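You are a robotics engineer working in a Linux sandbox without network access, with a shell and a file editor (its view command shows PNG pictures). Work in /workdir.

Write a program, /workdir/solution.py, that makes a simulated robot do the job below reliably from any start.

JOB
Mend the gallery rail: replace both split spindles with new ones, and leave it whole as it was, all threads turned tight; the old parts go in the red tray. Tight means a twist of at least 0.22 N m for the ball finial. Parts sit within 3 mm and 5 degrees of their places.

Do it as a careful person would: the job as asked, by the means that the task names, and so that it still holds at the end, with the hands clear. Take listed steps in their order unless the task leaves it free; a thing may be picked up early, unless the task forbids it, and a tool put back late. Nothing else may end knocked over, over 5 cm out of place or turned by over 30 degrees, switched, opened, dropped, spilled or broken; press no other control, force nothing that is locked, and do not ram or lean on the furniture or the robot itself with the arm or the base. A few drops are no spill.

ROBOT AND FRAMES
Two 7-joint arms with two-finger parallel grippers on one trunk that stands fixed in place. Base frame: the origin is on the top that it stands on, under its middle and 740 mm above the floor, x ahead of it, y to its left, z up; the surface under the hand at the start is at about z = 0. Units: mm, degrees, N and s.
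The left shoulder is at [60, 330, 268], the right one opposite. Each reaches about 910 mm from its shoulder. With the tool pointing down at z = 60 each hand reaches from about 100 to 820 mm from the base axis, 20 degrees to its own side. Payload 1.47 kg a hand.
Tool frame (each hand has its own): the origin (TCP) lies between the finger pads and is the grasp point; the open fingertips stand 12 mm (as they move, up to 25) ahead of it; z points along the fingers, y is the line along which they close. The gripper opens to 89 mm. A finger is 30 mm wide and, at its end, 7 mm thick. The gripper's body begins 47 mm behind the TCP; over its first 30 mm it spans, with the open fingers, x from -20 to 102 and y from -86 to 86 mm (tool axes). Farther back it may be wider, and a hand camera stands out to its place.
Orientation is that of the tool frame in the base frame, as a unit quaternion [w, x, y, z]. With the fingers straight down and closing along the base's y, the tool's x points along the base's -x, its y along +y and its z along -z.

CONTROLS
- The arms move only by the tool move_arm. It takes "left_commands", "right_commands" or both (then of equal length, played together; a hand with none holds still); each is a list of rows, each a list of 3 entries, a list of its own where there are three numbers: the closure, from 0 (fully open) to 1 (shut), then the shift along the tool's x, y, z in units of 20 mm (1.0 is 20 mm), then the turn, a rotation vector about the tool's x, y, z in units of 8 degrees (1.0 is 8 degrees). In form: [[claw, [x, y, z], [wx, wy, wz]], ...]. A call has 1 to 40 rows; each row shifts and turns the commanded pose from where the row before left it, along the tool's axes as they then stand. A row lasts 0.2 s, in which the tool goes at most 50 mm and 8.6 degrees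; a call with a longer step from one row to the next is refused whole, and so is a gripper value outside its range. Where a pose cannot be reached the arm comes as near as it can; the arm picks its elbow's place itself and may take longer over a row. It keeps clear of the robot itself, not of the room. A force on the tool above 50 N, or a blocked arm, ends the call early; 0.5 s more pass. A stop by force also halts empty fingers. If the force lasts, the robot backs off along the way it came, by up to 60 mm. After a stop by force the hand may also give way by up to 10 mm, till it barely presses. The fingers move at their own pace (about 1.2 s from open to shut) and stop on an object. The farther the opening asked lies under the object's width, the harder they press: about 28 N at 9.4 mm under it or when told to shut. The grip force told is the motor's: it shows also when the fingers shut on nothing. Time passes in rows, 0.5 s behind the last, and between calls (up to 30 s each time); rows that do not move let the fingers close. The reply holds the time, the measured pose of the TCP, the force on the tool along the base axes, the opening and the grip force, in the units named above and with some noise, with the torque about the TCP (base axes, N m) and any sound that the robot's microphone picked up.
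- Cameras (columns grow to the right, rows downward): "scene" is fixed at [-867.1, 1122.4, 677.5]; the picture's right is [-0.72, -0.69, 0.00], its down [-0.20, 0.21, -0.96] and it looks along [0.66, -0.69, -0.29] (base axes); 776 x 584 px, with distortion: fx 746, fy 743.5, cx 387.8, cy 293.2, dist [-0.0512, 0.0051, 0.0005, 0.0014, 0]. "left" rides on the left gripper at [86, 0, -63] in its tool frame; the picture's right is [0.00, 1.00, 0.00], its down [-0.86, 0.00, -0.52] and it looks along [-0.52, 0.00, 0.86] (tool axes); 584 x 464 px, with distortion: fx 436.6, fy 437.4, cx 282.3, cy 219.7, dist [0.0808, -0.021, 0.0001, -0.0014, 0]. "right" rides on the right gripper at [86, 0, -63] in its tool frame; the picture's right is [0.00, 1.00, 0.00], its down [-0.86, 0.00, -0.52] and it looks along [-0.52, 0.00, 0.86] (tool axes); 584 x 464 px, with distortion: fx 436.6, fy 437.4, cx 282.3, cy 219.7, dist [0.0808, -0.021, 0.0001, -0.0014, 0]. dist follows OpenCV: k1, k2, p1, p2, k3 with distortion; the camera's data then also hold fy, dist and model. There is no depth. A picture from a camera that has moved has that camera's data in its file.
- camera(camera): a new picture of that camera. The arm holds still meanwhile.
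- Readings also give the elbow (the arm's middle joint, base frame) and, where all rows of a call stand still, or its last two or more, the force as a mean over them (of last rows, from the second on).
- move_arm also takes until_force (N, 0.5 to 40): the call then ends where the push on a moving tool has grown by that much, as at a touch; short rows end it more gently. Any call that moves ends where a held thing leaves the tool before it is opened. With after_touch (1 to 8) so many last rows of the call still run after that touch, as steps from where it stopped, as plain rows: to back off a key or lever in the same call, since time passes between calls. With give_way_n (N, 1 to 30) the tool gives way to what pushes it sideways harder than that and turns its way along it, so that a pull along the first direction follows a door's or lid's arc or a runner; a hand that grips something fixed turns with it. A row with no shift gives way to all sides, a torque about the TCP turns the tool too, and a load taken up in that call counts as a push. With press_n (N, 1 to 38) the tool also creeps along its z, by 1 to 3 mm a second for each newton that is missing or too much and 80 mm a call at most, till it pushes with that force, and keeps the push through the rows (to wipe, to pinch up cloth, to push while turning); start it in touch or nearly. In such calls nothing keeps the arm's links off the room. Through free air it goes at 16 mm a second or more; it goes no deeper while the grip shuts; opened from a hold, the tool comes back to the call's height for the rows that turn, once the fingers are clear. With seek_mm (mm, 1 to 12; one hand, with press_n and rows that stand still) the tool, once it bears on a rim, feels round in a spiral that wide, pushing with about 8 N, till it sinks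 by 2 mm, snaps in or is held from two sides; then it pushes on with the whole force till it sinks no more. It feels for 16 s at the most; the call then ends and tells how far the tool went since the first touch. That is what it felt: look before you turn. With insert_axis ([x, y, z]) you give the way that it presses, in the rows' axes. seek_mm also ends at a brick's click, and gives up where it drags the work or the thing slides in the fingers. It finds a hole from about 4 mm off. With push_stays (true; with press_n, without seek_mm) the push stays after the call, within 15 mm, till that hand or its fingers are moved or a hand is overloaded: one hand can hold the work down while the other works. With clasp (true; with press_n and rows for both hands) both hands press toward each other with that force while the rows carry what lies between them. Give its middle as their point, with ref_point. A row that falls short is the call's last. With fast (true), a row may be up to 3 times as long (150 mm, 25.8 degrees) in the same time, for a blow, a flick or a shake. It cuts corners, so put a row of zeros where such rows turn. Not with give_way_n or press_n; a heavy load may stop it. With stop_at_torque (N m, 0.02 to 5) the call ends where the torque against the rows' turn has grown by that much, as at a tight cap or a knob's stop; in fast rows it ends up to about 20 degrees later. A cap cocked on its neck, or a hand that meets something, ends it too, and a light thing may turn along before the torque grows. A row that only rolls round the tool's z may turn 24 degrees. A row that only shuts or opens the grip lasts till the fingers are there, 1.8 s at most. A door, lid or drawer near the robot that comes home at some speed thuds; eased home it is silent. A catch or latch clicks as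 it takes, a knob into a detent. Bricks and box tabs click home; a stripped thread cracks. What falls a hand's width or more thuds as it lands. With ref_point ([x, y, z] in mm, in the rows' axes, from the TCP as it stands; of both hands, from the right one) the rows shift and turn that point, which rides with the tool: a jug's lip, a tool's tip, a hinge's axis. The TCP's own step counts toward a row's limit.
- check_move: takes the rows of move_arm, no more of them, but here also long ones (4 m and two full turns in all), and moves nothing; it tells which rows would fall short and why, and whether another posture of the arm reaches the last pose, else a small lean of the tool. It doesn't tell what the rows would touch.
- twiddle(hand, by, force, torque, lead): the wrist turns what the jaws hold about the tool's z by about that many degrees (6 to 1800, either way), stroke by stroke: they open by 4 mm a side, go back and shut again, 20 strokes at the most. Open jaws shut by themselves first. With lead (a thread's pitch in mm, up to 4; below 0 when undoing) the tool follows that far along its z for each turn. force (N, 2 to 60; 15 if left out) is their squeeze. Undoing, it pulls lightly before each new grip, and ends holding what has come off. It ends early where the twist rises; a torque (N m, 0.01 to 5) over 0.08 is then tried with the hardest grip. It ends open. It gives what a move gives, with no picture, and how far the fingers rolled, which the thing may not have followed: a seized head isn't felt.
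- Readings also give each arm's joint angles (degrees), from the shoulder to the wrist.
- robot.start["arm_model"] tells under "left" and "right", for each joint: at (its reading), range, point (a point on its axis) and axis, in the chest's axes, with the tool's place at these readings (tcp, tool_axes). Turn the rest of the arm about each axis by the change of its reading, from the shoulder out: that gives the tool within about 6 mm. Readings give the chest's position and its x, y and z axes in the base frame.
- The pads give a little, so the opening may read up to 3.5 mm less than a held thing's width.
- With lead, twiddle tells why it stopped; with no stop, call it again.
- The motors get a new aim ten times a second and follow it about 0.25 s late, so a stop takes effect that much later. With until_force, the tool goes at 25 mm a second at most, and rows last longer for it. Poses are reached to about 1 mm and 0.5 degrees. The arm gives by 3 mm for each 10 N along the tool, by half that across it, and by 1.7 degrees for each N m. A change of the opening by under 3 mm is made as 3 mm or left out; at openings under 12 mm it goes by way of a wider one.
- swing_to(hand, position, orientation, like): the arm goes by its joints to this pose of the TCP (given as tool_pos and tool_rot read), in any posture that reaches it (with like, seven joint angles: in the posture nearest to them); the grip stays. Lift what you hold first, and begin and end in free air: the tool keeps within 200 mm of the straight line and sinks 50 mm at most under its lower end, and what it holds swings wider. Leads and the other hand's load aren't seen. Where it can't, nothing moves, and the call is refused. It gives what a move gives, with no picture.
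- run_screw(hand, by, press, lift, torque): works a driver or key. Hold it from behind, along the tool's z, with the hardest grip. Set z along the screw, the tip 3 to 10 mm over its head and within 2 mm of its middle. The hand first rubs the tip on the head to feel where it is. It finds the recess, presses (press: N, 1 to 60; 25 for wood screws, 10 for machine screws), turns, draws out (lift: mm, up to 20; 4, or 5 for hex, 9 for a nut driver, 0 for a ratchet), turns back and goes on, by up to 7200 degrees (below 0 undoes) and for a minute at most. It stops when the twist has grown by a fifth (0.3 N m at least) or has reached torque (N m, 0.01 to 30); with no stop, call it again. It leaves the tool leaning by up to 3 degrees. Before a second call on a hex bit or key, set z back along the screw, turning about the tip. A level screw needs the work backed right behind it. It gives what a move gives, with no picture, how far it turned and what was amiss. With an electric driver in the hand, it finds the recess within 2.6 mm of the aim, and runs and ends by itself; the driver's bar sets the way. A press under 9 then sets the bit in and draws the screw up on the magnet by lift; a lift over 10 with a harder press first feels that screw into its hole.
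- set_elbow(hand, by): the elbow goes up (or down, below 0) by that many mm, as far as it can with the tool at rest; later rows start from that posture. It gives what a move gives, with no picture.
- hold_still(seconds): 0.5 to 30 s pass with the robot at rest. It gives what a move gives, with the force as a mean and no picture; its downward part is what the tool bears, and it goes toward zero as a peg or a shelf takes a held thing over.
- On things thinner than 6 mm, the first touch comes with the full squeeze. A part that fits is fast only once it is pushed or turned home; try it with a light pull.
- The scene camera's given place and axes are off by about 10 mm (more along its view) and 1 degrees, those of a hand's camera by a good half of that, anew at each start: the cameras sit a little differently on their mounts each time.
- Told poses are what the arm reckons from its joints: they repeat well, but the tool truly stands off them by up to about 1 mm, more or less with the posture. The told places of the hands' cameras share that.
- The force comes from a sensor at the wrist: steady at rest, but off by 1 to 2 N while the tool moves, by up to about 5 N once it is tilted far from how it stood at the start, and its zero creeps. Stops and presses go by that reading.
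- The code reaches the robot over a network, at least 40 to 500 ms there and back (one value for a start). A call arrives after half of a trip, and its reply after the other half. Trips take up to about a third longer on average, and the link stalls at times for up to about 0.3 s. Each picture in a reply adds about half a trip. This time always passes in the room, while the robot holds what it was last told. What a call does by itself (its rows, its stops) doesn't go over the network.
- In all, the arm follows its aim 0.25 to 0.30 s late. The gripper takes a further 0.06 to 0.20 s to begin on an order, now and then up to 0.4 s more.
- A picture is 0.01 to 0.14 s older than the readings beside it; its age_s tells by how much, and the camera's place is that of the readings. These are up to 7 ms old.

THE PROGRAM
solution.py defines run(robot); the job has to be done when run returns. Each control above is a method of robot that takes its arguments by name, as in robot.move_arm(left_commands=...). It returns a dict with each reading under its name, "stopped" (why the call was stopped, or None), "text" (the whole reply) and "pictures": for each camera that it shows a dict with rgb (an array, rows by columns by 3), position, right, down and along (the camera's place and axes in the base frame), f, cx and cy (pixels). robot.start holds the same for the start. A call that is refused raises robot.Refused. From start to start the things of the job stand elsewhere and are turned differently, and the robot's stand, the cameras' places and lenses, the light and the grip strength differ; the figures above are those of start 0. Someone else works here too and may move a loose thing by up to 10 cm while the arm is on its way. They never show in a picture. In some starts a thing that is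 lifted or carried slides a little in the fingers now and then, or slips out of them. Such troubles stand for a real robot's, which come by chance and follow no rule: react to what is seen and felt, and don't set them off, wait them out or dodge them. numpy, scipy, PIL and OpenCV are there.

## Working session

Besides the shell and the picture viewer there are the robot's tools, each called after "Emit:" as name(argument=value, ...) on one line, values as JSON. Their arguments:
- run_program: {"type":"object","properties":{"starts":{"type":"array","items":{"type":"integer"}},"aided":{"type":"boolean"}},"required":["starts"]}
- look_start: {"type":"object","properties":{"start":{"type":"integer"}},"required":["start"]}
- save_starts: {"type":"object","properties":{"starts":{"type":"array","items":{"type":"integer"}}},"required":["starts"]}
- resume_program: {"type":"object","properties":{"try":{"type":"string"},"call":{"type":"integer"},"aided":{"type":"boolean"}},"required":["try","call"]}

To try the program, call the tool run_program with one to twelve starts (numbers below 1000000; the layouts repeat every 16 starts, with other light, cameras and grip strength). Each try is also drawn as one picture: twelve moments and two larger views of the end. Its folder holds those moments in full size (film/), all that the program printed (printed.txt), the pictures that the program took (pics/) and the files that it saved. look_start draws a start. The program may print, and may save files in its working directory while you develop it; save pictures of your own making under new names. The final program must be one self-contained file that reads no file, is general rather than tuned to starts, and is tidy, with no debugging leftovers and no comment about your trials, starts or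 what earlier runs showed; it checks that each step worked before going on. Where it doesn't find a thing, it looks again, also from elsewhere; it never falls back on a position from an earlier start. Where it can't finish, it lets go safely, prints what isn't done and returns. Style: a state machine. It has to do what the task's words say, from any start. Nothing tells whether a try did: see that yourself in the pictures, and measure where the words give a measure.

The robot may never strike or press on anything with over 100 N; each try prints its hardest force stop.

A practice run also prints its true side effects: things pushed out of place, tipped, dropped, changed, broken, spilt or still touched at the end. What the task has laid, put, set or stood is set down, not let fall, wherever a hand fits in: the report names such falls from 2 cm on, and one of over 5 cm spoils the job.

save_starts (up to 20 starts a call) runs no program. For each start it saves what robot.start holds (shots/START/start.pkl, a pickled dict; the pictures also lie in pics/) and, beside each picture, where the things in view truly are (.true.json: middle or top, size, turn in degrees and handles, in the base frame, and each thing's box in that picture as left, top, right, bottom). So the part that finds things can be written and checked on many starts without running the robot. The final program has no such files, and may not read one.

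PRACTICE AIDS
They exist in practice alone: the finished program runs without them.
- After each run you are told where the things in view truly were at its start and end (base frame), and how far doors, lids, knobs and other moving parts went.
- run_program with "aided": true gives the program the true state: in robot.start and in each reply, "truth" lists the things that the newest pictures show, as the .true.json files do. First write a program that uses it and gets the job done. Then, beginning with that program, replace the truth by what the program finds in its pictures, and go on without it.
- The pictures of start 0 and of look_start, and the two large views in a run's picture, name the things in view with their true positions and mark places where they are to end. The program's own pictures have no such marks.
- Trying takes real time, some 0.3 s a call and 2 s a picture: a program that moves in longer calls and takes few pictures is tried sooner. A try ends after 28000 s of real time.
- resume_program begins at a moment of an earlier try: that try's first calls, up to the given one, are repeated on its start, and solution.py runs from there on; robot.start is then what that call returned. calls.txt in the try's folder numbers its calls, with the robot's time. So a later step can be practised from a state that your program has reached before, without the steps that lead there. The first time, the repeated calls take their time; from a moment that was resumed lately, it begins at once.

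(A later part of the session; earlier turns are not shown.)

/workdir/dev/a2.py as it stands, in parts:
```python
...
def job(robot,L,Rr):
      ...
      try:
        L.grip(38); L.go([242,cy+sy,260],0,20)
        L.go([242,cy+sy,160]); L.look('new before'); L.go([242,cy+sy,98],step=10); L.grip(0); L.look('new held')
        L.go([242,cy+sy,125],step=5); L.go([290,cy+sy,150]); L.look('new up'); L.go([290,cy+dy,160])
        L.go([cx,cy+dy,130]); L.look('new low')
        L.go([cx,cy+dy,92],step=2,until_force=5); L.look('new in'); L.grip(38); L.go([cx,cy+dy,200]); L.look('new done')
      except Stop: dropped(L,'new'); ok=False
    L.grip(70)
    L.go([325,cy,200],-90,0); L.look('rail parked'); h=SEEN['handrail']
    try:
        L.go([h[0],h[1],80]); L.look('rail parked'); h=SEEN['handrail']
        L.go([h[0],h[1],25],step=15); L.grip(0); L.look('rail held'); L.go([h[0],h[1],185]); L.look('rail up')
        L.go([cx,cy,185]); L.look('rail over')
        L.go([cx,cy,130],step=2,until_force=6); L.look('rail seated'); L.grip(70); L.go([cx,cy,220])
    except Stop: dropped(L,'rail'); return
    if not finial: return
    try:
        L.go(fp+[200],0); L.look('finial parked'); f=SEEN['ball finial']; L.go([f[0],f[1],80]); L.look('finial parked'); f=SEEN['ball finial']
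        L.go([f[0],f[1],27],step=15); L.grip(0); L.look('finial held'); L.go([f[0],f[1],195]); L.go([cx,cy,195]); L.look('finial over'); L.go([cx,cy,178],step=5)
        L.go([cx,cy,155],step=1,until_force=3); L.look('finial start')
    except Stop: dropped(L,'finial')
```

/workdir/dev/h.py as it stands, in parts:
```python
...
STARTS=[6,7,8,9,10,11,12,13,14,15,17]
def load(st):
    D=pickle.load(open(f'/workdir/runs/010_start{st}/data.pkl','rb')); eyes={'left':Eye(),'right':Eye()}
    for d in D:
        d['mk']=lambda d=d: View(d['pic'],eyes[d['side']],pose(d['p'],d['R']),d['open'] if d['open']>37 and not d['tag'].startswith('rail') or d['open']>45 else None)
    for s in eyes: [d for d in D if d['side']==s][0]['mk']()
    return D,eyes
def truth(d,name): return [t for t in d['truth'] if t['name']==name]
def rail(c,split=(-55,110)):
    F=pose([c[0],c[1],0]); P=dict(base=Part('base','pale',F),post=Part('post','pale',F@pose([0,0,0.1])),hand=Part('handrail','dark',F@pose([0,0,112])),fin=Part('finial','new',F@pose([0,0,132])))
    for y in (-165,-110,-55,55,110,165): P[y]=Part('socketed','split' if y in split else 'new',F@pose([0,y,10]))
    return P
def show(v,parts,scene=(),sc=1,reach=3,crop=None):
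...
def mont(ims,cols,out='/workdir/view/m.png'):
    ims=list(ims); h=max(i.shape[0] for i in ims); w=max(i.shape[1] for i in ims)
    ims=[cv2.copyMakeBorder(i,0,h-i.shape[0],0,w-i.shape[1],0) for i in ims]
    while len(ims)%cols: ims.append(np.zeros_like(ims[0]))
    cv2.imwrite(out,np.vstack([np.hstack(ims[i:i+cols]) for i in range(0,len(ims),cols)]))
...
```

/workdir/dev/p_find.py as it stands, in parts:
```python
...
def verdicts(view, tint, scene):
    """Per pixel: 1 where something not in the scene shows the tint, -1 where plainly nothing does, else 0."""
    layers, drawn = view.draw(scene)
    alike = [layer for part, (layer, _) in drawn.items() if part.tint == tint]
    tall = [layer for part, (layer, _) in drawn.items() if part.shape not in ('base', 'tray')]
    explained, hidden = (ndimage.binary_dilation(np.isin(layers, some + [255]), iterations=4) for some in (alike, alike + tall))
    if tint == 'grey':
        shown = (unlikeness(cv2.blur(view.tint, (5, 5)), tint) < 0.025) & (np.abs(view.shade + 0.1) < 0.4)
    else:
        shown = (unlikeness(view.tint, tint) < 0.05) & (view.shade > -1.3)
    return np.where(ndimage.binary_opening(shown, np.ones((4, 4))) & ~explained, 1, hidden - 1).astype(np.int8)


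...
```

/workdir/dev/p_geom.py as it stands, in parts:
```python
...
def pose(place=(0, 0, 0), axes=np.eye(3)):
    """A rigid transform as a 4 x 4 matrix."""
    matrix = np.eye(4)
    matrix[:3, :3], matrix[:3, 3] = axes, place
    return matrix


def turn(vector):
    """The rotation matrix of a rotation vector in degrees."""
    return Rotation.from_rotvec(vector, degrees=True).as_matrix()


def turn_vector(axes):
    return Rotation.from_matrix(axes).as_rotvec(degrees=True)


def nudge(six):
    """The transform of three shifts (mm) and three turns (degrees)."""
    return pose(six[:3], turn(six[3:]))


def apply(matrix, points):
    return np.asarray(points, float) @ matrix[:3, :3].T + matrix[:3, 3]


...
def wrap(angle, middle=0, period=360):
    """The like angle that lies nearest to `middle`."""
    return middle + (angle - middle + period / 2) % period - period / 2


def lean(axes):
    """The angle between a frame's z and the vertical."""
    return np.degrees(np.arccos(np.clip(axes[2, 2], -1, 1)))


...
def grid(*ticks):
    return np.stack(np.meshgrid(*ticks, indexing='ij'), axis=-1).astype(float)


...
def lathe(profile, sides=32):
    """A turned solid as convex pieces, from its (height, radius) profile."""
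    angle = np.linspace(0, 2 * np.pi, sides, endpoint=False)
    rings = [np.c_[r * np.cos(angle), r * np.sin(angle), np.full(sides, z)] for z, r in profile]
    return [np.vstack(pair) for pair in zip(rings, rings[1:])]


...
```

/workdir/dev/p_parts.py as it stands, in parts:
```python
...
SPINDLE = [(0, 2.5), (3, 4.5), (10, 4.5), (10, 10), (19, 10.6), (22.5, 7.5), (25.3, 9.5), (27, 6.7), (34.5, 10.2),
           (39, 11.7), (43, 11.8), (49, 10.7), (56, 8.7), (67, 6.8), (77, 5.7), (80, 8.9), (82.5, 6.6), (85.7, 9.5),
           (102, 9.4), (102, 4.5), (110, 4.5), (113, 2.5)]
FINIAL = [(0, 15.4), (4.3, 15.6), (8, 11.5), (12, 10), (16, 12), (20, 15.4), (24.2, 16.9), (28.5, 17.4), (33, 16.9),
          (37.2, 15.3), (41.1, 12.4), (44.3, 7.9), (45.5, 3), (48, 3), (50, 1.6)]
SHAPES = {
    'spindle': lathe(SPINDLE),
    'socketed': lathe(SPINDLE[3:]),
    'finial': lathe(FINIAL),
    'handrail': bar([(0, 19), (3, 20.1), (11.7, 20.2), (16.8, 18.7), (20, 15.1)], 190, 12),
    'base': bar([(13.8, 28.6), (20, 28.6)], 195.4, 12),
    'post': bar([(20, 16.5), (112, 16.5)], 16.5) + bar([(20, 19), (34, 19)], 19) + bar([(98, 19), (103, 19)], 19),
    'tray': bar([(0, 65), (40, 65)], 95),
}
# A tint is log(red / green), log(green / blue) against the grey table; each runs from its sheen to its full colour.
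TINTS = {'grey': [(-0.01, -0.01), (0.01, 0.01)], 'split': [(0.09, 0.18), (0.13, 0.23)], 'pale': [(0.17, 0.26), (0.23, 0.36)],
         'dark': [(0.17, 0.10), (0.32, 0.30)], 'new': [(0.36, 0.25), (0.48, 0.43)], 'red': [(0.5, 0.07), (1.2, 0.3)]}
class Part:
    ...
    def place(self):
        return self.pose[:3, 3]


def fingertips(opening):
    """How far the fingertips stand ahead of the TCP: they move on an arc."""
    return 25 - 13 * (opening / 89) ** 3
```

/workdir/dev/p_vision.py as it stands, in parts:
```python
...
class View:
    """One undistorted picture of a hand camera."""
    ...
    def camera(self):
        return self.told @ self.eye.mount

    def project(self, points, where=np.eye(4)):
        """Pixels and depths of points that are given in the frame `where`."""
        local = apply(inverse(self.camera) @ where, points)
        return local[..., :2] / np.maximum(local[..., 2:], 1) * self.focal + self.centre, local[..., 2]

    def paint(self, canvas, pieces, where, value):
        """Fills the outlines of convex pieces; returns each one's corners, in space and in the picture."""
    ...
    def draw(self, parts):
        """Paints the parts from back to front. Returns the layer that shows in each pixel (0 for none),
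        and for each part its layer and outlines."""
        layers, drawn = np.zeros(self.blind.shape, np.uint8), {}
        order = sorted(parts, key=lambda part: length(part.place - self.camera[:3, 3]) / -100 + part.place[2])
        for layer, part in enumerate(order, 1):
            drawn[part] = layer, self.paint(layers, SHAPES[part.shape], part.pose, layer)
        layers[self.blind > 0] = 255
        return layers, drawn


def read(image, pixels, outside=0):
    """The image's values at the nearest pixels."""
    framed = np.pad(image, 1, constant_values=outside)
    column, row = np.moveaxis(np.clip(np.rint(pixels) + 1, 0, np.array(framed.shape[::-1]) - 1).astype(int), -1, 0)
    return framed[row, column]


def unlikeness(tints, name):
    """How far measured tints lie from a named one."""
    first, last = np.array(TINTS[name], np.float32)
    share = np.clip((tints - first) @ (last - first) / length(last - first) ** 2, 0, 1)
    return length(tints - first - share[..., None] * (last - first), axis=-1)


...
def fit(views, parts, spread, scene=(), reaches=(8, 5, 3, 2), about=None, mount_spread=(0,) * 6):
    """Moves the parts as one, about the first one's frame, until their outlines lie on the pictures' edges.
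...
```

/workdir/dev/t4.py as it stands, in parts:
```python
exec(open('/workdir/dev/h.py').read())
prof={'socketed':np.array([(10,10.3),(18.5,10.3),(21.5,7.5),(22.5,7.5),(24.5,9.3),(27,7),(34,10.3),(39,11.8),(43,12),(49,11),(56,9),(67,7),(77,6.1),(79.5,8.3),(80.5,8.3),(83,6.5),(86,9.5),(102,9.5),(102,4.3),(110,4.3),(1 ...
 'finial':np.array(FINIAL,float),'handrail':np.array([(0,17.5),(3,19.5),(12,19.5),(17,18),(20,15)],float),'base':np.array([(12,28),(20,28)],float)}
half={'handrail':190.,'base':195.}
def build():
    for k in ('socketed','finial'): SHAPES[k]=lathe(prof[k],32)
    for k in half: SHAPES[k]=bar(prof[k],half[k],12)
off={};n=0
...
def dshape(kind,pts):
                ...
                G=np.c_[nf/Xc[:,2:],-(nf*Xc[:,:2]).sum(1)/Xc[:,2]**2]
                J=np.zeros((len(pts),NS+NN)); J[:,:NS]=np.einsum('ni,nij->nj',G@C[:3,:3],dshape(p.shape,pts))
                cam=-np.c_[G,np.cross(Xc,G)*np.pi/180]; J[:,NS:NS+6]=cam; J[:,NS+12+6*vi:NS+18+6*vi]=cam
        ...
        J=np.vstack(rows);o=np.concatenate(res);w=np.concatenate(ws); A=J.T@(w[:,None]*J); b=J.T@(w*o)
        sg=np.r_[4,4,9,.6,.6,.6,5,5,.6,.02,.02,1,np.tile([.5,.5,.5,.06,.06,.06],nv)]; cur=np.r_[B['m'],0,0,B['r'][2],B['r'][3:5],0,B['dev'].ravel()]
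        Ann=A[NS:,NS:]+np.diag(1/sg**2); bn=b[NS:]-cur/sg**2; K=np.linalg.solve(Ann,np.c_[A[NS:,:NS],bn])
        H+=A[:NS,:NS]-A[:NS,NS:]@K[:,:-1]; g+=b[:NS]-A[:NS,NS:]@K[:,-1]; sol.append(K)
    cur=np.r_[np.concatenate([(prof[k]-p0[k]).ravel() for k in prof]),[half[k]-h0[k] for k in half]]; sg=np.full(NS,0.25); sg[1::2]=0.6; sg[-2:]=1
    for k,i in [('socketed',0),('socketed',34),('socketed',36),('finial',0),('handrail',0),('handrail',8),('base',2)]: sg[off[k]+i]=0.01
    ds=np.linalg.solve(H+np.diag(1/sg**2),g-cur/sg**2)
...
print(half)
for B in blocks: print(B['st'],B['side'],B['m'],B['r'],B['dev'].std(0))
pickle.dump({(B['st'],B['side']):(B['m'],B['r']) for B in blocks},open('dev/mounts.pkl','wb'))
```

Emit:
run_program(starts=[16], aided=true)

```text
start 16: the program ran to its end; ended at 331 s after 47 calls; force stops 0; side effects: gallery finial is still touched; picture: runs/011_start16/film.png
truly, at the start (base frame, mm): turned spindle middle [205.0, 140.0, 67.0], turned -90.0 degrees; turned spindle middle [205.0, 30.0, 67.0], turned -90.0 degrees; turned spindle middle [242.0, 247.0, 65.0], turned -90.0 degrees; turned spindle middle [205.0, -135.0, 67.0], turned -90.0 degrees; handrail middle [205.0, -25.0, 122.0], turned -90.0 degrees; ball finial middle [205.0, -25.0, 157.0], turned -90.0 degrees; split spindle middle [205.0, 85.0, 67.0], turned -90.0 degrees; split spindle middle [205.0, -80.0, 67.0], turned -90.0 degrees; rail leaflet middle [522.0, -345.0, 133.0], turned -79.0 degrees; red tray middle [275.0, -345.0, 20.0], turned -90.0 degrees; gallery rail base middle [205.0, -25.0, 72.0], turned -90.0 degrees
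truly, at the end (base frame, mm): turned spindle middle [206.0, 140.0, 67.0], turned -90.0 degrees; turned spindle middle [206.0, 30.0, 67.0], turned -90.0 degrees; turned spindle middle [242.0, 247.0, 65.0], turned -90.0 degrees; turned spindle middle [206.0, -135.0, 67.0], turned -91.0 degrees; turned spindle middle [206.0, -190.0, 67.0], turned -91.0 degrees; handrail middle [205.0, -24.0, 122.0], turned -90.0 degrees; ball finial middle [206.0, -25.0, 164.0], turned 86.0 degrees; split spindle middle [206.0, 85.0, 67.0], turned -90.0 degrees; split spindle middle [206.0, -80.0, 67.0], turned -90.0 degrees; scrap tray top [275.0, -345.0, 4.0], turned -90.0 degrees; gallery rail base middle [206.0, -25.0, 72.0], turned -90.0 degrees; red tray middle [275.0, -345.0, 20.0], turned -90.0 degrees; rail leaflet middle [522.0, -345.0, 133.0], turned -79.0 degrees
```

```bash
cd /workdir && cut -c1-620 runs/011_start16/log.txt | sed -e "s/'left_ft_torque/'tq/; s/'left_joint angles': \[[^]]*\], 'left_elbow': \[[^]]*\]//; s/'left_tool_rot': \[[^]]*\]//; s/ q=\[[^]]*\]//" | tail -n +2
```

```text
swing 4.7 [299.8 429.9 399.7] [12.5, -43.7, -19.5, 122.0, -13.4, 99.7, -4.2] None
[6] right go [ 454.3 -372.6  400. ] 180 0 err=[-0.2  0.2 -0.1] [-0.  -0.1 -0. ] F=[0. 0. 0.] o=88.9 
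swing 10.5 [ 300.  -429.7  400.3] [-15.8, -39.9, -4.0, 122.5, -2.5, 97.1, -19.4] None
CHECK {'stopped': None, 'text': 'every row is in reach', 'every row is in reach': ''}
CHECK {'stopped': None, 'text': 'left hand would fall short: row 2 (row 2: the arm is stretched; short by 585.0 mm and 0.0 degrees; no clear posture reaches the last pose from here)', 'left hand would fall short': 'row 2 (row 2: the arm is stretched; short by 585.0 mm and 0.0 degrees; no clear posture reaches the last pose from here)'}
CHECK {'stopped': None, 'text': 'every row is in reach', 'every row is in reach': ''}
[15] left go [205. -25. 260.] 0 0 err=[-0.3 -0.5 -0.6] [0.2 0.1 0. ] F=[-0.3 -0.3  0.5] o=88.9 
grip 60 59.8
[19] left go [205. -25. 159.] 0 0 err=[-0.4 -0.4 -0.5] [0.2 0.1 0. ] F=[-0.2 -0.2  0. ] o=59.8 
grip 0 33.2
None -850.0 [205.2 -24.9 161.6]
None -720.0 [205.4 -24.5 164.6]
it has come off its thread and is still held -720.0 [205.2 -24.3 171.8]
[214] left go [205. -25. 200.] 129.43238138003608 0 err=[-0.2 -0.1 -0.2] [-0.1  0.  -0.2] F=[-0.5 -0.9  0.3] o=33.2 
T mv ('ball f', [205, -25, 198], 38, 1)
[218] left go [205. -25. 200.] 0 0 err=[ 0.3 -0.5 -0.6] [-0.1 -0.1 -0.1] F=[ 0.1 -0.8 -0.1] o=33.2 
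T mv ('ball f', [205, -26, 198], -91, 1)
--- offset 0 0
[219] left go [205. -25. 176.] 0 0 err=[-0.6  0.   0.2] [-0.1 -0.1 -0.2] F=[-0.3 -0.5 -0.1] o=33.2 
T mv ('ball f', [204, -25, 175], -91, 1)
[222] left go [205. -25. 155.] 0 0 err=[ 0.3  0.  14. ] [-0.1 -0.1 -0.2] F=[ 0.3 -0.6  1.1] o=33.2 touch
T mv ('ball f', [205, -25, 167], -91, 1)
SEEK {'stopped': None, 't': 238.9, 'left_tool_pos': [204.4, -25.6, 165.6], , 'left_force': [2.0, 1.3, 6.4], 'left_mean force': [-0.29, 0.08, 5.93], 'tq': [0.19, -0.15, 0.0], 'left_opening': 33.2, 'left_grasp_force': 28.5, , "left joints allow a turn about the tool's z of": [240.0, -150.0], 'the left tool went since the first touch': [-0.9, -1.1, -0.3]} ['the left tool went since the first touch: [-0.9, -1.1, -0.3]']
T seek ('ball f', [204, -26, 165], -92, 0)
[241] left go [204.4 -25.6 185. ] 0 0 err=[-2.3  0.2 -1.9] [-0.2 -0.5  0.1] F=[ 0.3 -0.9  0.1] o=33.2 
T mv ('ball f', [202, -25, 182], -92, 1)
--- offset 1.5 0
[242] left go [206.5 -25.  176. ] 0 0 err=[-2.1  0.5 -2.1] [-0.1 -0.5  0.1] F=[-0.5 -1.1  0.2] o=33.2 
T mv ('ball f', [204, -25, 173], -92, 1)
[244] left go [206.5 -25.  155. ] 0 0 err=[-1.7  0.2 10.8] [0.  0.1 0.1] F=[-0.5  0.2 -0.3] o=33.2 touch
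SEEK {'stopped': 'stopped in row 3 (left hand): it sank and bears again, or is held from two sides; the commanded pose is now the measured one', 't': 253.6, 'left_tool_pos': [201.3, -24.2, 166.4], , 'left_force': [1.2, -1.6, 0.5], 'left_mean force': [-0.53, 0.56, 6.06], 'tq': [0.13, 0.01, -0.01], 'left_opening': 33.2, 'left_grasp_force': 27.6, , "left joints allow a turn about the tool's z of": [240.0, -150.0], 'the left tool went since the first touch': [-4.0, 0.
T seek ('turned', [203, 141, 67], -90, 1) ('turned', [203, 31, 67], -90, 1) ('turned', [203, -134, 67], -90, 1) ('handra', [202, -24, 123], -90, 1) ('ball f', [201, -24, 165], -92, 1) ('split ', [203, 86, 67], -90, 1) ('split ', [203, -79, 67], -90, 1) ('galler', [203, -24, 72], -90, 1)
[256] left go [201.3 -24.2 185. ] 0 0 err=[-0.3  0.3 -0.1] [0.  0.2 0. ] F=[-0.2 -0.6  0.2] o=33.2 
T mv ('ball f', [201, -24, 184], -92, 1)
--- offset 0 -1.5
[256] left go [205.  -26.5 176. ] 0 0 err=[-0.4 -0.2  0.4] [0.  0.2 0. ] F=[-0.3 -1.3  0.5] o=33.2 
T mv ('ball f', [204, -27, 175], -92, 1)
[259] left go [205.  -26.5 155. ] 0 0 err=[ 0.  -0.3 14.5] [0.  0.2 0. ] F=[ 0.2 -0.4  1.1] o=33.2 touch
T mv ('ball f', [205, -27, 168], -92, 1)
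SEEK {'stopped': 'stopped in row 3 (left hand): it sank and bears again, or is held from two sides; the commanded pose is now the measured one', 't': 272.0, 'left_tool_pos': [207.6, -25.5, 165.7], , 'left_force': [-1.4, 0.0, 1.0], 'left_mean force': [-0.39, -0.93, 5.91], 'tq': [0.1, -0.1, 0.03], 'left_opening': 33.2, 'left_grasp_force': 27.4, , "left joints allow a turn about the tool's z of": [240.0, -150.0], 'the left tool went since the first touch': [2.6
T seek ('ball f', [207, -26, 165], -93, 1)
[274] left go [207.6 -25.5 185. ] 0 0 err=[ 0.4 -0.1  0.5] [-0.1 -0.1  0.1] F=[-0.4 -0.4  0. ] o=33.2 
T mv ('ball f', [208, -26, 185], -93, 0)
--- offset 3 0
[275] left go [208. -25. 176.] 0 0 err=[ 0.  -0.5  0. ] [ 0.  -0.1  0.1] F=[-0.5 -0.7 -0.2] o=33.2 
T mv ('ball f', [208, -25, 175], -93, 0)
[277] left go [208. -25. 155.] 0 0 err=[ 0.2 -0.3 14. ] [-0.1 -0.1  0.1] F=[-0.4 -0.7  0.4] o=33.2 touch
T mv ('ball f', [208, -25, 168], -93, 0)
SEEK {'stopped': 'stopped in row 3 (left hand): it sank and bears again, or is held from two sides; the commanded pose is now the measured one', 't': 288.9, 'left_tool_pos': [206.6, -25.5, 165.2], , 'left_force': [-1.5, -0.2, 1.4], 'left_mean force': [-0.6, -0.12, 6.0], 'tq': [0.02, -0.08, 0.02], 'left_opening': 32.9, 'left_grasp_force': 27.8, , "left joints allow a turn about the tool's z of": [240.0, -150.0], 'the left tool went since the first touch': [-1.7,
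[291] left go [206.6 -25.5 185. ] 0 0 err=[ 0.3 -0.3  0.4] [-0.1 -0.2  0.1] F=[-0.5 -0.7 -0.5] o=32.9 
T mv ('ball f', [206, -26, 185], -93, 0)
--- offset -2 3
[292] left go [203. -22. 176.] 0 0 err=[0.2 0.1 0. ] [-0.1 -0.2  0.1] F=[-0.5 -0.3 -0.1] o=32.9 
T mv ('ball f', [203, -22, 175], -93, 0)
[294] left go [203. -22. 155.] 0 0 err=[ 0.7  0.  13.7] [-0.1 -0.3  0.1] F=[ 0.  -0.6  0.2] o=32.9 touch
T mv ('ball f', [203, -22, 168], -93, 0)
SEEK {'stopped': 'stopped in row 3 (left hand): it sank and bears again, or is held from two sides; the commanded pose is now the measured one', 't': 305.5, 'left_tool_pos': [208.5, -25.4, 165.3], , 'left_force': [-1.5, 0.1, 0.9], 'left_mean force': [-0.69, -0.61, 5.78], 'tq': [0.04, -0.13, 0.01], 'left_opening': 32.9, 'left_grasp_force': 27.4, , "left joints allow a turn about the tool's z of": [240.0, -150.0], 'the left tool went since the first touch': [4.
T seek ('handra', [208, -25, 122], -90, 1) ('galler', [207, -26, 72], -90, 1)
[308] left go [208.5 -25.4 185. ] 0 0 err=[ 0.5 -0.5 -0.1] [ 0.1 -0.1  0.1] F=[-0.4 -0.4 -0.8] o=32.9 
[311] left go [205. -25. 176.] 90 0 err=[0.  0.3 0.4] [ 0.1 -0.1 -0.2] F=[-0.2 -0.5 -0.1] o=32.9 
T mv ('ball f', [205, -25, 176], -4, 1)
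[313] left go [205. -25. 155.] 90 0 err=[ 0.4  0.1 13. ] [ 0.2 -0.   0.2] F=[-0.7 -0.4  0.3] o=32.9 touch
T mv ('ball f', [205, -26, 168], -4, 1)
TURN {'stopped': None, 't': 315.8, 'left_tool_pos': [205.8, -25.1, 164.7], , 'left_force': [-0.8, 0.7, 2.5], 'tq': [0.06, -0.01, 0.03], 'left_opening': 32.9, 'left_grasp_force': 28.1, , "left joints allow a turn about the tool's z of": [240.0, -150.0]}
[318] left go [205.8 -25.1 170.7] 0 0 err=[-0.5  0.4 -6. ] [-0.1 -0.1  0.1] F=[-0.5 -0.2 -2.9] o=32.9 touch
[319] left go [205.3 -24.7 161.7] 0 0 err=[ 0.  -0.1  3. ] [-0.1 -0.1  0.1] F=[-0.7 -0.3  0.2] o=32.9 touch
TURN {'stopped': None, 't': 321.6, 'left_tool_pos': [204.9, -25.2, 164.4], , 'left_force': [-1.3, 1.0, 2.6], 'tq': [0.02, 0.0, 0.04], 'left_opening': 32.9, 'left_grasp_force': 28.0, , "left joints allow a turn about the tool's z of": [150.0, -240.0]}
T turn ('ball f', [205, -25, 164], 175, 0)
[324] left go [204.9 -25.2 170.4] -90 0 err=[ 0.6  0.  -6.1] [0. 0. 0.] F=[ 0.4 -1.7 -2.6] o=32.9 touch
[325] left go [205.5 -25.2 161.4] -90 0 err=[0.  0.  2.9] [-0.2 -0.   0. ] F=[-0.5 -0.1  0.1] o=32.9 touch
TURN {'stopped': None, 't': 327.3, 'left_tool_pos': [205.1, -24.8, 163.9], , 'left_force': [-1.2, 2.2, 5.1], 'tq': [0.08, -0.03, 0.04], 'left_opening': 32.9, 'left_grasp_force': 27.9, , "left joints allow a turn about the tool's z of": [60.0, -330.0]}
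T turn ('ball f', [206, -25, 164], 86, 0)
[330] left go [205.1 -24.8 169.9] -180 0 err=[ 0.   0.3 -5.8] [ 0.  -0.1  0. ] F=[-1.4  0.2 -1.1] o=32.9 touch
[331] left go [205.1 -24.5 160.9] -180 0 err=[0.  0.  3.1] [ 0.  -0.1  0. ] F=[-0.8  0.   0.2] o=32.9 touch
```

```bash
cd /workdir
cat > dev/p_arm.py <<'E'


# ---------------------------------------------------------------- the arms

class Trouble(Exception):
    """A step did not come out as it should."""


class Dropped(Trouble):
    """A part has left the hand, or is not where it was."""


DOWN = turn(180 * X)


def facing(yaw, pitch=0):
    """Tool axes with the fingers down and the camera toward `yaw`, then pitched so that the camera sinks."""
    return turn(yaw * Z) @ DOWN @ turn(-pitch * Y)


def bearing(axes):
    """The yaw of tool axes, whichever way they lean."""
    _, _, z, w = Rotation.from_matrix(axes @ DOWN).as_quat()
    return 2 * np.degrees(np.arctan2(z, w))


def shifted(where, shift):
    return pose(shift) @ where


def raised(where, height):
    return shifted(where, max(0, height - where[2, 3]) * Z)


def box(xs, ys, zs, gap):
    return grid(*(np.linspace(low, high, int((high - low) / gap) + 2) for low, high in (xs, ys, zs))).reshape(-1, 3)


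def hand_points(opening):
    """Points that fill the fingers, their links, the gripper's body and the wrist, in the tool frame."""
    tip, inner = fingertips(opening), opening / 2
    finger = np.vstack([box((-15, 15), (inner, inner + 7), (tip - 20, tip), 6),
                        box((-15, 15), (inner, inner + 16), (-15, tip - 20), 8),
                        box((-18, 18), (inner, inner + 32), (-47, -15), 12)])
    return np.vstack([finger, finger * [1, -1, 1], box((-20, 102), (-86, 86), (-77, -47), 16),
                      box((-45, 105), (-50, 50), (-200, -77), 25)])


class Arm:
    """One arm with its gripper and camera. `aim` is the pose last commanded, from which the next rows start."""

    def __init__(self, robot, side):
        self.robot, self.side, self.sign = robot, side, 1 if side == 'left' else -1
        self.eye, self.claw, self.held, self.hold = Eye(), 0.0, None, None
        self.note(robot.start)
        self.aim, self.yaw = self.tool, wrap(bearing(self.tool[:3, :3]), -90 * self.sign)
        told = robot.start['pictures'][side]
        self.lens_place, self.lens_axis = apply(inverse(self.tool), told['position']), told['along'] @ self.tool[:3, :3]

    def note(self, reply):
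        w, x, y, z = reply[self.side + '_tool_rot']
        self.tool = pose(reply[self.side + '_tool_pos'], Rotation.from_quat([x, y, z, w]).as_matrix())
        self.opening = reply[self.side + '_opening']
        if self.held:
            self.held.pose = self.tool @ self.hold
        return reply['stopped'] or ''

    def resync(self):
        """Goes on from where the tool is, after a call that chose its own way."""
        self.aim, self.yaw = self.tool, wrap(bearing(self.tool[:3, :3]), self.yaw)

    def rows(self, path):
        steps = [inverse(before) @ after for before, after in zip(path, path[1:])]
        return [[self.claw, (step[:3, 3] / 20).tolist(), (turn_vector(step[:3, :3]) / 8).tolist()] for step in steps]

    def send(self, rows, **options):
        """Plays rows. Returns whether they ended early as the options ask; any other stop is trouble."""
        stop = self.note(self.robot.move_arm(**{self.side + '_commands': rows}, **options))
        if stop:
            self.resync()
        if self.held and ('left the tool' in stop or self.opening < WIDTHS[self.held.shape] / 2):
            raise Dropped(f'the {self.held.shape} slipped out of the {self.side} hand')
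        if stop and not ('as was asked' in stop or 'bears again' in stop):
            raise Trouble(f'the {self.side} arm was stopped: {stop}')
        return bool(stop)

    def yaw_for(self, target):
        """The target's yaw within the range that this wrist turns through."""
        return wrap(bearing(target[:3, :3]), -35 * self.sign)

    def path(self, target, step=30):
        """Poses on a straight line from the aim to the target."""
        ends = [np.r_[where[:3, 3], yaw, turn_vector(facing(yaw).T @ where[:3, :3])]
                for where, yaw in ((self.aim, self.yaw), (target, self.yaw_for(target)))]
        change = ends[1] - ends[0]
        count = int(max(length(change[:3]) / step, (abs(change[3]) + length(change[4:])) / 8)) + 1
        return [pose(mark[:3], facing(mark[3]) @ turn(mark[4:])) for mark in np.linspace(*ends, count + 1)]

    def reaches(self, *targets):
        """Whether the arm can follow straight lines through the targets."""
        aim, yaw, path = self.aim, self.yaw, [self.aim]
        for target in targets:
            legs = self.path(target)
            path += legs[:0:-8][::-1]
            self.aim, self.yaw = target, self.yaw_for(target)
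        self.aim, self.yaw = aim, yaw
        try:
            return 'fall short' not in self.robot.check_move(**{self.side + '_commands': self.rows(path)})['text']
        except self.robot.Refused:
            return False

    def go(self, target, step=30, **options):
        """Goes straight to the target. Returns whether a touch ended the move."""
        rows, yaw = self.rows(self.path(target, step)), self.yaw_for(target)
        for first in range(0, len(rows), 40):
            self.yaw = yaw if len(rows) <= 40 else self.yaw + (yaw - self.yaw) * min(1, 40 / (len(rows) - first))
            if self.send(rows[first:first + 40], **options):
                return True
        miss = inverse(target) @ self.tool
        miss = np.r_[miss[:3, 3], turn_vector(miss[:3, :3])]
        self.aim = target @ nudge(miss / 4)
        if length(miss[:3]) > 1.5 or length(miss[3:]) > 0.8:
            self.resync()
        return False

    def reach(self, target, step=30):
        """Goes to a target in free air and makes sure that it is there."""
        for _ in range(3):
            self.go(target, step)
            if self.aim is not self.tool:
                return
        if length(self.tool[:3, 3] - target[:3, 3]) > 4 or lean(self.tool.T @ target) > 3:
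            raise Trouble(f'the {self.side} arm does not reach {target[:3, 3].round()}')

    def feel(self, shift, force, step=2):
        """Moves slowly by the shift until it touches. Returns whether it did."""
        return self.go(shifted(self.aim, shift), step, until_force=force)

    def press(self, force, roll=0, **options):
        """Presses straight down, rolling about the tool's z meanwhile."""
        self.send([[self.claw, [0, 0, 0], [0, 0, roll / 80]]] * 10, press_n=force,
                  insert_axis=(-self.aim[2, :3]).tolist(), **options)
        self.yaw -= roll
        self.resync()

    def grip(self, opening):
        self.claw = float(np.clip(1 - opening / 89, 0, 1))
        self.send([[self.claw, [0, 0, 0], [0, 0, 0]]])

    def let_go(self):
        width, self.held = self.opening, None
        self.grip(width + 20)

    def twiddle(self, **options):
        """Turns what is between the jaws. Returns why it stopped."""
        reply = self.robot.twiddle(hand=self.side, force=30, **options)
        stop = self.note(reply)
        self.yaw -= wrap(self.yaw - bearing(self.tool[:3, :3]), 70 * np.sign(options['by']))
        self.resync()
        return stop

    def look(self):
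        picture = self.robot.camera(camera=self.side)['pictures'][self.side]
        return View(picture, self.eye, self.tool, None if self.held else self.opening)

    def viewpoint(self, point, yaw, slant, distance):
        """The tool pose from which the camera looks at a point, `slant` degrees off the vertical."""
        axes = facing(yaw, slant + np.degrees(np.arcsin(self.lens_axis[0])))
        return pose(point - axes @ (self.lens_place + distance * self.lens_axis), axes)

    @property
    def resting(self):
        return pose([300, 430 * self.sign, 400], facing(0))

    def unwind(self):
        """Rises and swings to its resting place, in a posture that leaves the wrist room to turn."""
        self.go(raised(self.aim, 400))
        x, y, z, w = Rotation.from_matrix(self.resting[:3, :3]).as_quat().tolist()
        self.note(self.robot.swing_to(hand=self.side, position=self.resting[:3, 3].tolist(), orientation=[w, x, y, z],
                                      like=[15 * self.sign, -40, 0, 122, 0, 97, 10 * self.sign]))
        self.yaw = 0
        self.resync()
E
python - <<'E'
s=open('/workdir/dev/p_parts.py').read()
s=s.replace("# A tint is","WIDTHS = {'spindle': 18.5, 'finial': 33.5, 'handrail': 39}\n# A tint is")
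open('/workdir/dev/p_parts.py','w').write(s)
E
cat > dev/t8.py <<'E'
exec(open('/workdir/dev/h.py').read())
M=pickle.load(open('dev/mounts.pkl','rb')); ims=[]
for hw0,hw1,dl,h in [(65,65,30,40),(62,67,30,40),(65,67,30,40),(67,67,28,40),(63,68,30,40),(66,69,30,40),(64,66,30,40)]:
  SHAPES['tray']=[np.array([(sx*(w-c),sy*(w+dl-6+c),z) for z,w in ((0,hw0),(h,hw1)) for sx in(-1,1) for sy in(-1,1) for c in (0,6)],float)]
  o=[]
  for st in STARTS[:4]:
    D,eyes=load(st)
    for side in eyes: eyes[side].mount=nudge(M[st,side][0])
    V=[D[i]['mk']() for i in (0,1,6,7)]; c=M[st,'right'][1]; tray=Part('tray','red',pose([275,c[1]-320,0],turn(90*Z))); s=fit(V,[tray],(8,8,0,0,0,4)); o.append(np.r_[s,tray.place[:2]-[c[0]+70,c[1]-320]])
    if st==6 and hw1==65: mont([show(v,[tray],sc=1.5) for v in (V[0],V[3])],2)
  print(hw0,hw1,dl,*o)
E
python dev/t8.py
```

```text
65 65 30 [ 0.48 -0.96 -0.5 ] [ 0.56 -1.18 -2.06] [ 0.54 -1.11 -0.24] [ 0.58 -1.51  0.67]
62 67 30 [0.49 1.46 1.04] [0.59 1.34 1.98] [0.42 1.28 0.39] [0.51 0.57 2.59]
65 67 30 [ 0.46 -0.85 -2.51] [ 0.42 -1.43 -2.45] [ 0.49 -1.08 -2.44] [ 0.5  -1.51 -1.51]
67 67 28 [ 0.5  -0.92 -4.31] [ 0.59 -0.9  -4.23] [ 0.5  -0.99 -3.44] [ 0.58 -1.55 -3.43]
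63 68 30 [ 0.36  0.75 -0.52] [ 0.39  0.59 -0.42] [ 0.4   1.63 -1.83] [ 0.4  -0.1   0.32]
66 69 30 [ 0.36 -2.14 -3.81] [ 0.35 -2.64 -3.64] [ 0.45 -2.12 -4.04] [ 0.38  0.73 -2.84]
64 66 30 [ 0.52 -0.06 -1.46] [ 0.5  -0.49 -1.38] [ 0.59 -0.05 -1.47] [ 0.55 -1.42 -0.11]
```

View /workdir/view/m.png

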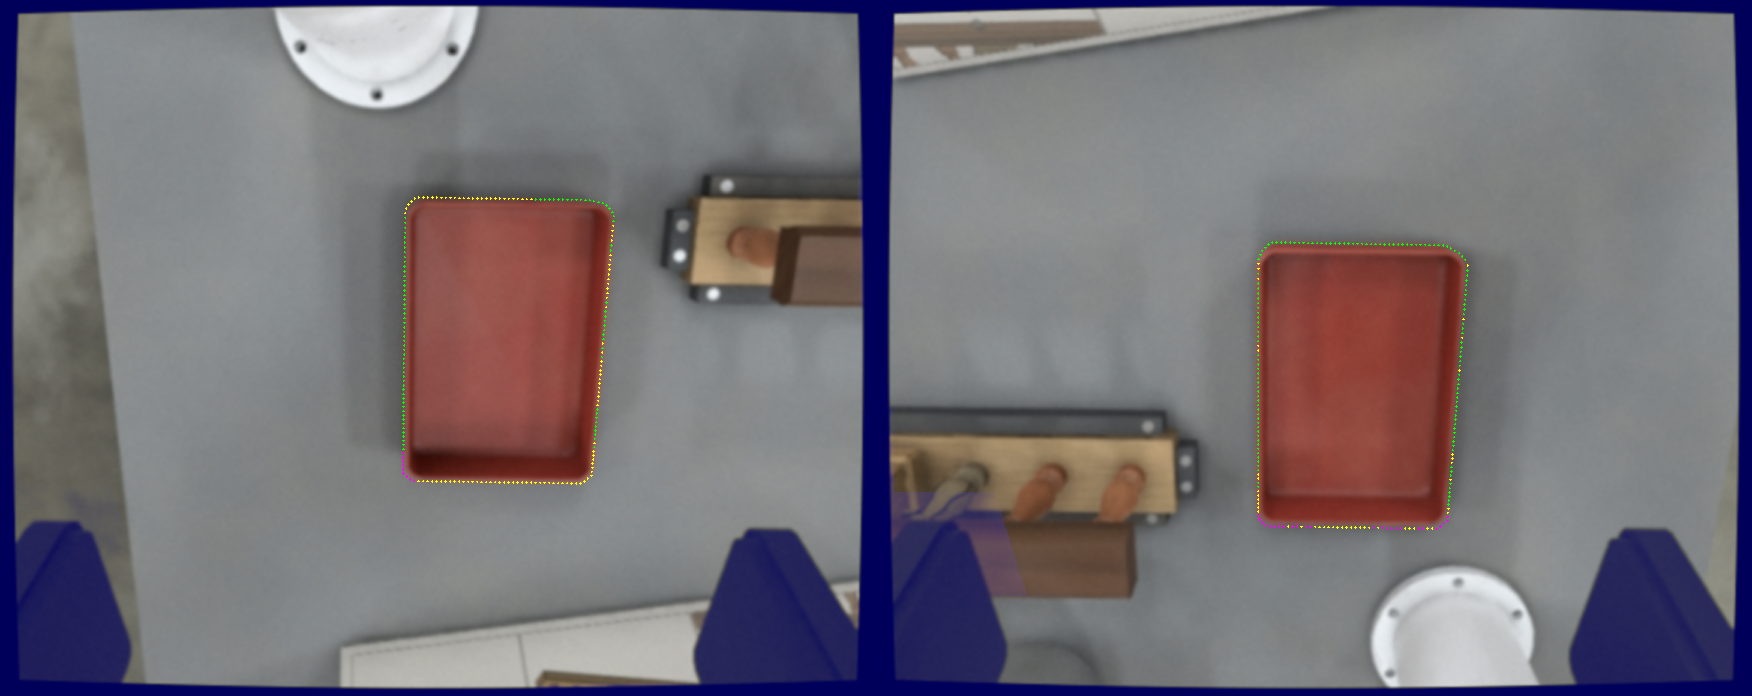

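```bash
cd /workdir && python - <<'E'
s=open('dev/p_parts.py').read()
a=s.index('SHAPES = {');b=s.index('WIDTHS')
s=s[:a]+'''SHAPES = {
    'spindle': lathe(SPINDLE),
    'finial': lathe(FINIAL),
    'handrail': bar([(0, 19), (3, 20.1), (11.7, 20.2), (16.8, 18.7), (20, 15.1)], 190, 12),
    'base': bar([(13.8, 28.6), (20, 28.6)], 195.4, 12),
    'fence': bar([(1, 45), (13, 45)], 212),
    'post': bar([(0, 16.5), (92, 16.5)], 16.5) + bar([(0, 19), (14, 19)], 19) + bar([(78, 19), (83, 19)], 19)
    + lathe([(92, 4), (123, 4)]),
    'tray': bar([(0, 64), (40, 64)], 94),
}
'''+s[b:]
s=s.replace('''        return self.pose[:3, 3]
''','''        return self.pose[:3, 3]

    @property
    def corners(self):
        return np.vstack(SHAPES[self.shape])

    @property
    def middle(self):
        return apply(self.pose, (self.corners.min(axis=0) + self.corners.max(axis=0)) / 2)

    @property
    def showing(self):
        """The pieces that make its outline: a standing spindle hides its lower tenon."""
        return SHAPES[self.shape][3 * (self.shape == 'spindle' and lean(self.pose) < 30):]
''')
open('dev/p_parts.py','w').write(s)
s=open('dev/p_vision.py').read()
s=s.replace("self.paint(layers, SHAPES[part.shape], part.pose, layer)","self.paint(layers, part.showing, part.pose, layer)")
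s+='''

def cover(views, part, scene):
    """The share of the part's visible face that has its tint."""
    agree = []
    for view in views:
        layers, drawn = view.draw({part, *scene})
        face = ndimage.binary_erosion(layers == drawn[part][0], iterations=2) & (view.shade > -1.2)
        agree.append(unlikeness(view.tint[face], part.tint) < 0.06)
    return np.concatenate(agree).sum() / max(sum(map(len, agree)), 50)


def find_hole(view, face, span, radius=4.75, step=0.25):
    """The middle of a dark hole within `span` (x, y) of the origin of a flat face, in its frame, or None."""
    ticks = [np.arange(-half - 7, half + 7, step) for half in span]
    points = grid(*ticks, [0])[:, :, 0]
    pixels = view.project(points, face)[0].astype(np.float32)
    shade = cv2.remap(view.shade, pixels, None, cv2.INTER_LINEAR)
    rim = length(grid(*[np.arange(-7, 7.01, step)] * 2), axis=-1) - radius
    outer, inner = (np.exp(-((rim - side) / 0.5) ** 2) for side in (0.7, -0.7))
    contrast = cv2.filter2D(shade, -1, outer / outer.sum() - inner / inner.sum())
    contrast[ndimage.maximum_filter(read(view.blind, pixels, 1), int(12 / step)) > 0] = 0
    contrast[np.any(np.abs(points[..., :2]) > span, axis=-1)] = 0
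    return points.reshape(-1, 3)[np.argmax(contrast)] if contrast.max() > 0.35 else None
'''
open('dev/p_vision.py','w').write(s)
s=open('dev/p_find.py').read()
s=s.replace("not in ('base', 'tray')","not in ('base', 'fence', 'tray')")
open('dev/p_find.py','w').write(s)
s=open('dev/h.py').read().replace("'socketed'","'spindle'").replace("F@pose([0,0,0.1])","F@pose([0,0,20])"); open('dev/h.py','w').write(s)
E
cat > dev/t9.py <<'E'
exec(open('/workdir/dev/h.py').read())
M=pickle.load(open('dev/mounts.pkl','rb')); ims=[]
src=open('dev/p_vision.py').read(); src=src[src.index('def find_hole'):].replace("return points.reshape(-1, 3)[np.argmax(contrast)] if contrast.max() > 0.35 else None","return np.r_[points.reshape(-1, 3)[np.argmax(contrast)][:2],contrast.max()]"); exec(src)
for st in STARTS[:6]:
    D,eyes=load(st); eyes['left'].mount=nudge(M[st,'left'][0]); c=M[st,'left'][1]; k=0
    for d in D:
        if d['tag']=='new low': face=pose([c[0],c[1]+(-55,110)[k],20]); k+=1; span=(6,6)
        elif d['tag'] in('rail parked','rail over'):
            v=d['mk'](); h=Part('handrail','dark',pose(np.array(truth(d,'handrail')[0]['centre'])-10*Z+[0,4,0])); s=fit([v],[h],(3,0,1,.5,.5,2)); face=h.pose@pose(20*Z); span=(4,25)
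        else: continue
        v=d['mk'](); print(st,d['tag'],*[find_hole(v,face,span,r) for r in (4,4.5,5,5.5)],'none:',find_hole(v,face@pose([0,-25 if d['tag']=='new low' else -60,0]),(4,6))[2].round(2))
E
python dev/t9.py
```

```text
6 new low [-1.5   0.25  0.69] [-2.    0.5   0.86] [-2.25  0.5   0.76] [-2.75  1.    0.5 ] none: 0.02
6 new low [-1.25  0.5   0.75] [-2.    0.5   0.93] [-2.25  0.5   0.82] [-3.    0.5   0.54] none: 0.02
6 rail parked [ 0.   -4.75  1.64] [ 0.   -4.75  1.36] [-0.25 -3.75  0.86] [-0.25 -3.    0.65] none: 0.01
6 rail parked [ 0.   -4.75  1.58] [ 0.   -4.5   1.53] [-0.25 -4.    0.97] [-0.25 -3.25  0.73] none: 0.01
6 rail over [ 0.   -5.75  1.27] [ 0.   -5.5   1.28] [-0.5  -5.25  0.76] [-1.25 -5.    0.55] none: 0.01
7 new low [-1.5  -0.5   0.61] [-2.   -0.25  0.76] [-2.25 -0.25  0.66] [-3.    0.    0.43] none: 0.02
7 new low [-2.    0.    0.78] [-2.5  -0.25  0.95] [-2.75 -0.25  0.81] [-3.5  -0.25  0.53] none: 0.02
7 rail parked [ 0.   -4.5   1.62] [ 0.   -4.5   1.24] [-0.25 -3.5   0.78] [-0.5  -2.75  0.61] none: 0.01
7 rail parked [ 0.   -5.    1.88] [ 0.   -4.75  1.7 ] [ 0.   -4.    1.01] [ 0.25 -3.5   0.75] none: 0.01
7 rail over [ 0.   -6.25  1.41] [ 0.   -6.25  1.31] [-0.5  -5.75  0.72] [-1.5  -6.    0.52] none: 0.01
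8 new low [ 6.  -6.   0.1] [ 6.   -6.    0.09] [ 6.   -4.75  0.08] [ 5.5  -4.5   0.08] none: 0.01
8 new low [-1.5   0.5   0.75] [-1.75  0.5   0.88] [-2.   0.5  0.7] [-3.    0.75  0.45] none: 0.02
8 rail parked [ 0.  -4.   1.3] [ 0.   -3.5   0.99] [ 0.25 -2.75  0.68] [ 0.25 -2.    0.53] none: 0.01
8 rail parked [ 0.   -4.    1.43] [ 0.   -3.75  1.24] [ 0.25 -3.    0.83] [ 0.5  -2.5   0.64] none: 0.01
8 rail over [ 0.   -5.    1.42] [-0.25 -5.    1.24] [-0.5  -4.25  0.77] [-0.5  -3.5   0.58] none: 0.01
9 new low [-2.25 -0.75  0.65] [-2.5  -0.5   0.79] [-2.75 -0.25  0.66] [-3.5   0.    0.43] none: 0.02
9 new low [-2.25 -0.25  0.79] [-2.5  -0.25  0.94] [-2.75 -0.25  0.75] [-3.5  -0.5   0.49] none: 0.02
9 rail parked [ 0.   -2.75  1.42] [ 0.25 -2.5   1.08] [ 0.5  -1.75  0.72] [ 0.75 -1.    0.56] none: 0.01
9 rail parked [ 0.   -3.    1.63] [ 0.   -2.75  1.43] [ 0.25 -2.    0.9 ] [ 0.5  -1.25  0.69] none: 0.01
9 rail over [-0.25 -3.5   1.22] [-0.25 -3.25  1.18] [-0.25 -2.75  0.67] [-1.5  -2.75  0.47] none: 0.01
10 new low [-1.75 -0.25  0.78] [-2.25  0.    0.95] [-2.5   0.25  0.81] [-3.    0.5   0.54] none: 0.02
10 new low [-1.    0.    0.92] [-1.5  -0.25  1.11] [-2.   -0.25  0.92] [-2.75 -0.25  0.61] none: 0.02
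10 rail parked [ 0.  -4.5  1.5] [ 0.   -4.25  1.21] [ 0.   -3.5   0.77] [-0.25 -2.75  0.58] none: 0.01
10 rail parked [ 0.   -4.75  1.58] [ 0.   -4.5   1.51] [ 0.   -3.75  0.96] [ 0.   -3.    0.71] none: 0.01
10 rail over [ 0.   -6.    1.16] [ 0.   -6.    1.14] [-0.25 -5.5   0.63] [-1.   -5.    0.45] none: 0.01
11 new low [-1.5  -0.5   0.74] [-2.   -0.25  0.83] [-2.25 -0.25  0.71] [-3.    0.    0.51] none: 0.01
11 new low [-1.75 -0.25  0.84] [-2.25 -0.25  0.97] [-2.5  -0.25  0.79] [-3.25  0.    0.55] none: 0.02
11 rail parked [ 0.   -4.    1.55] [-0.25 -3.5   1.17] [-0.25 -2.75  0.79] [-0.25 -2.    0.61] none: 0.01
11 rail parked [ 0.   -4.25  1.62] [ 0.   -4.    1.46] [-0.25 -3.25  0.94] [-0.25 -2.5   0.72] none: 0.01
11 rail over [ 0.   -5.25  1.31] [ 0.   -5.    1.27] [-0.5  -4.5   0.76] [-1.   -4.    0.55] none: 0.01
```

```bash
cd /workdir && python - <<'E'
s=open('dev/t4.py').read()
s=s.replace("[(10,10.3),(18.5,10.3),(21.5,7.5),(22.5,7.5),(24.5,9.3),(27,7),(34,10.3),(39,11.8),(43,12),(49,11),(56,9),(67,7),(77,6.1),(79.5,8.3),(80.5,8.3),(83,6.5),(86,9.5),(102,9.5),(102,4.3),(110,4.3),(113,2.3)]","[(12,10.5),(19.3,10.5),(22.5,7.5),(25.3,9.5),(27,6.7),(34.5,10.2),(39,11.7),(43,11.8),(49,10.7),(56,8.7),(67,6.8),(77,5.7),(80,8.9),(82.5,6.6),(85.7,9.5),(102,9.4),(102,4.5),(110,4.4),(113,2.5)]")
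s=s.replace("'base':np.array([(12,28),(20,28)],float)","'base':np.array([(14,28),(22,28)],float)").replace("[(0,17.5),(3,19.5),(12,19.5),(17,18),(20,15)]","[(0,19),(3,20),(11.7,20),(16.8,18.7),(20,15.1)]")
s=s.replace("for k in ('socketed','finial'): SHAPES[k]=lathe(prof[k],32)","SHAPES['finial']=lathe(prof['finial']); SHAPES['spindle']=[None]*3+lathe(prof['socketed'])")
s=s.replace("dshape(p.shape,pts)","dshape(p.shape.replace('spindle','socketed'),pts)")
s=s.replace("[('socketed',0),('socketed',34),('socketed',36),('finial',0),('handrail',0),('handrail',8),('base',2)]","[('socketed',30),('socketed',32),('finial',0),('handrail',0),('handrail',8)]")
s=s.replace("sg[-2:]=1\n","sg[-2:]=1; sg[off['base']:off['base']+4]=1; sg[0]=1\n").replace("5,5,.6,.02","5,5,.2,.02")
s=s.replace("for B in blocks: print(B['st'],B['side'],B['m'],B['r'],B['dev'].std(0))","print(np.mean([B['r'] for B in blocks],0))")
open('dev/t4.py','w').write(s)
E
python dev/t4.py
```

```text
0 0.7184002922969686 0.9082197455297631
1 0.447020705318095 0.32745441346055276
2 0.4109360796438757 0.29080274511981113
3 0.39699874299529697 0.42698771914638295
4 0.357320337159691 0.20159864358107796
5 0.349606156467224 0.32409282278250573
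6 0.3459727489766325 0.31253137334194
socketed [(11.9, 10.4), (20.6, 10.6), (22.6, 7.0), (26.4, 9.5), (27.1, 6.1), (35.3, 10.3), (39.6, 11.7), (42.8, 11.8), (48.5, 11.0), (56.0, 8.9), (67.0, 6.9), (77.2, 5.7), (80.6, 8.9), (82.9, 6.6), (86.1, 9.4), (102.0, 9.4), (102.0, 4.4), (110.3, 4.6), (113.3, 2.8)]
finial [(0.0, 15.1), (4.9, 15.6), (8.0, 11.4), (12.0, 10.1), (16.0, 11.7), (20.3, 15.3), (24.6, 16.9), (28.7, 17.5), (33.1, 17.0), (37.7, 15.4), (41.2, 12.8), (44.5, 8.5), (45.5, 3.1), (48.0, 3.0), (50.5, 2.5)]
handrail [(-0.0, 18.7), (3.5, 20.1), (11.1, 20.4), (16.5, 19.4), (20.0, 16.2)]
base [(14.9, 29.0), (21.6, 27.9)]
{'handrail': np.float64(190.02218783683958), 'base': np.float64(194.7707852490193)}
[204.88  61.35   0.02   0.    -0.01   0.01]
```

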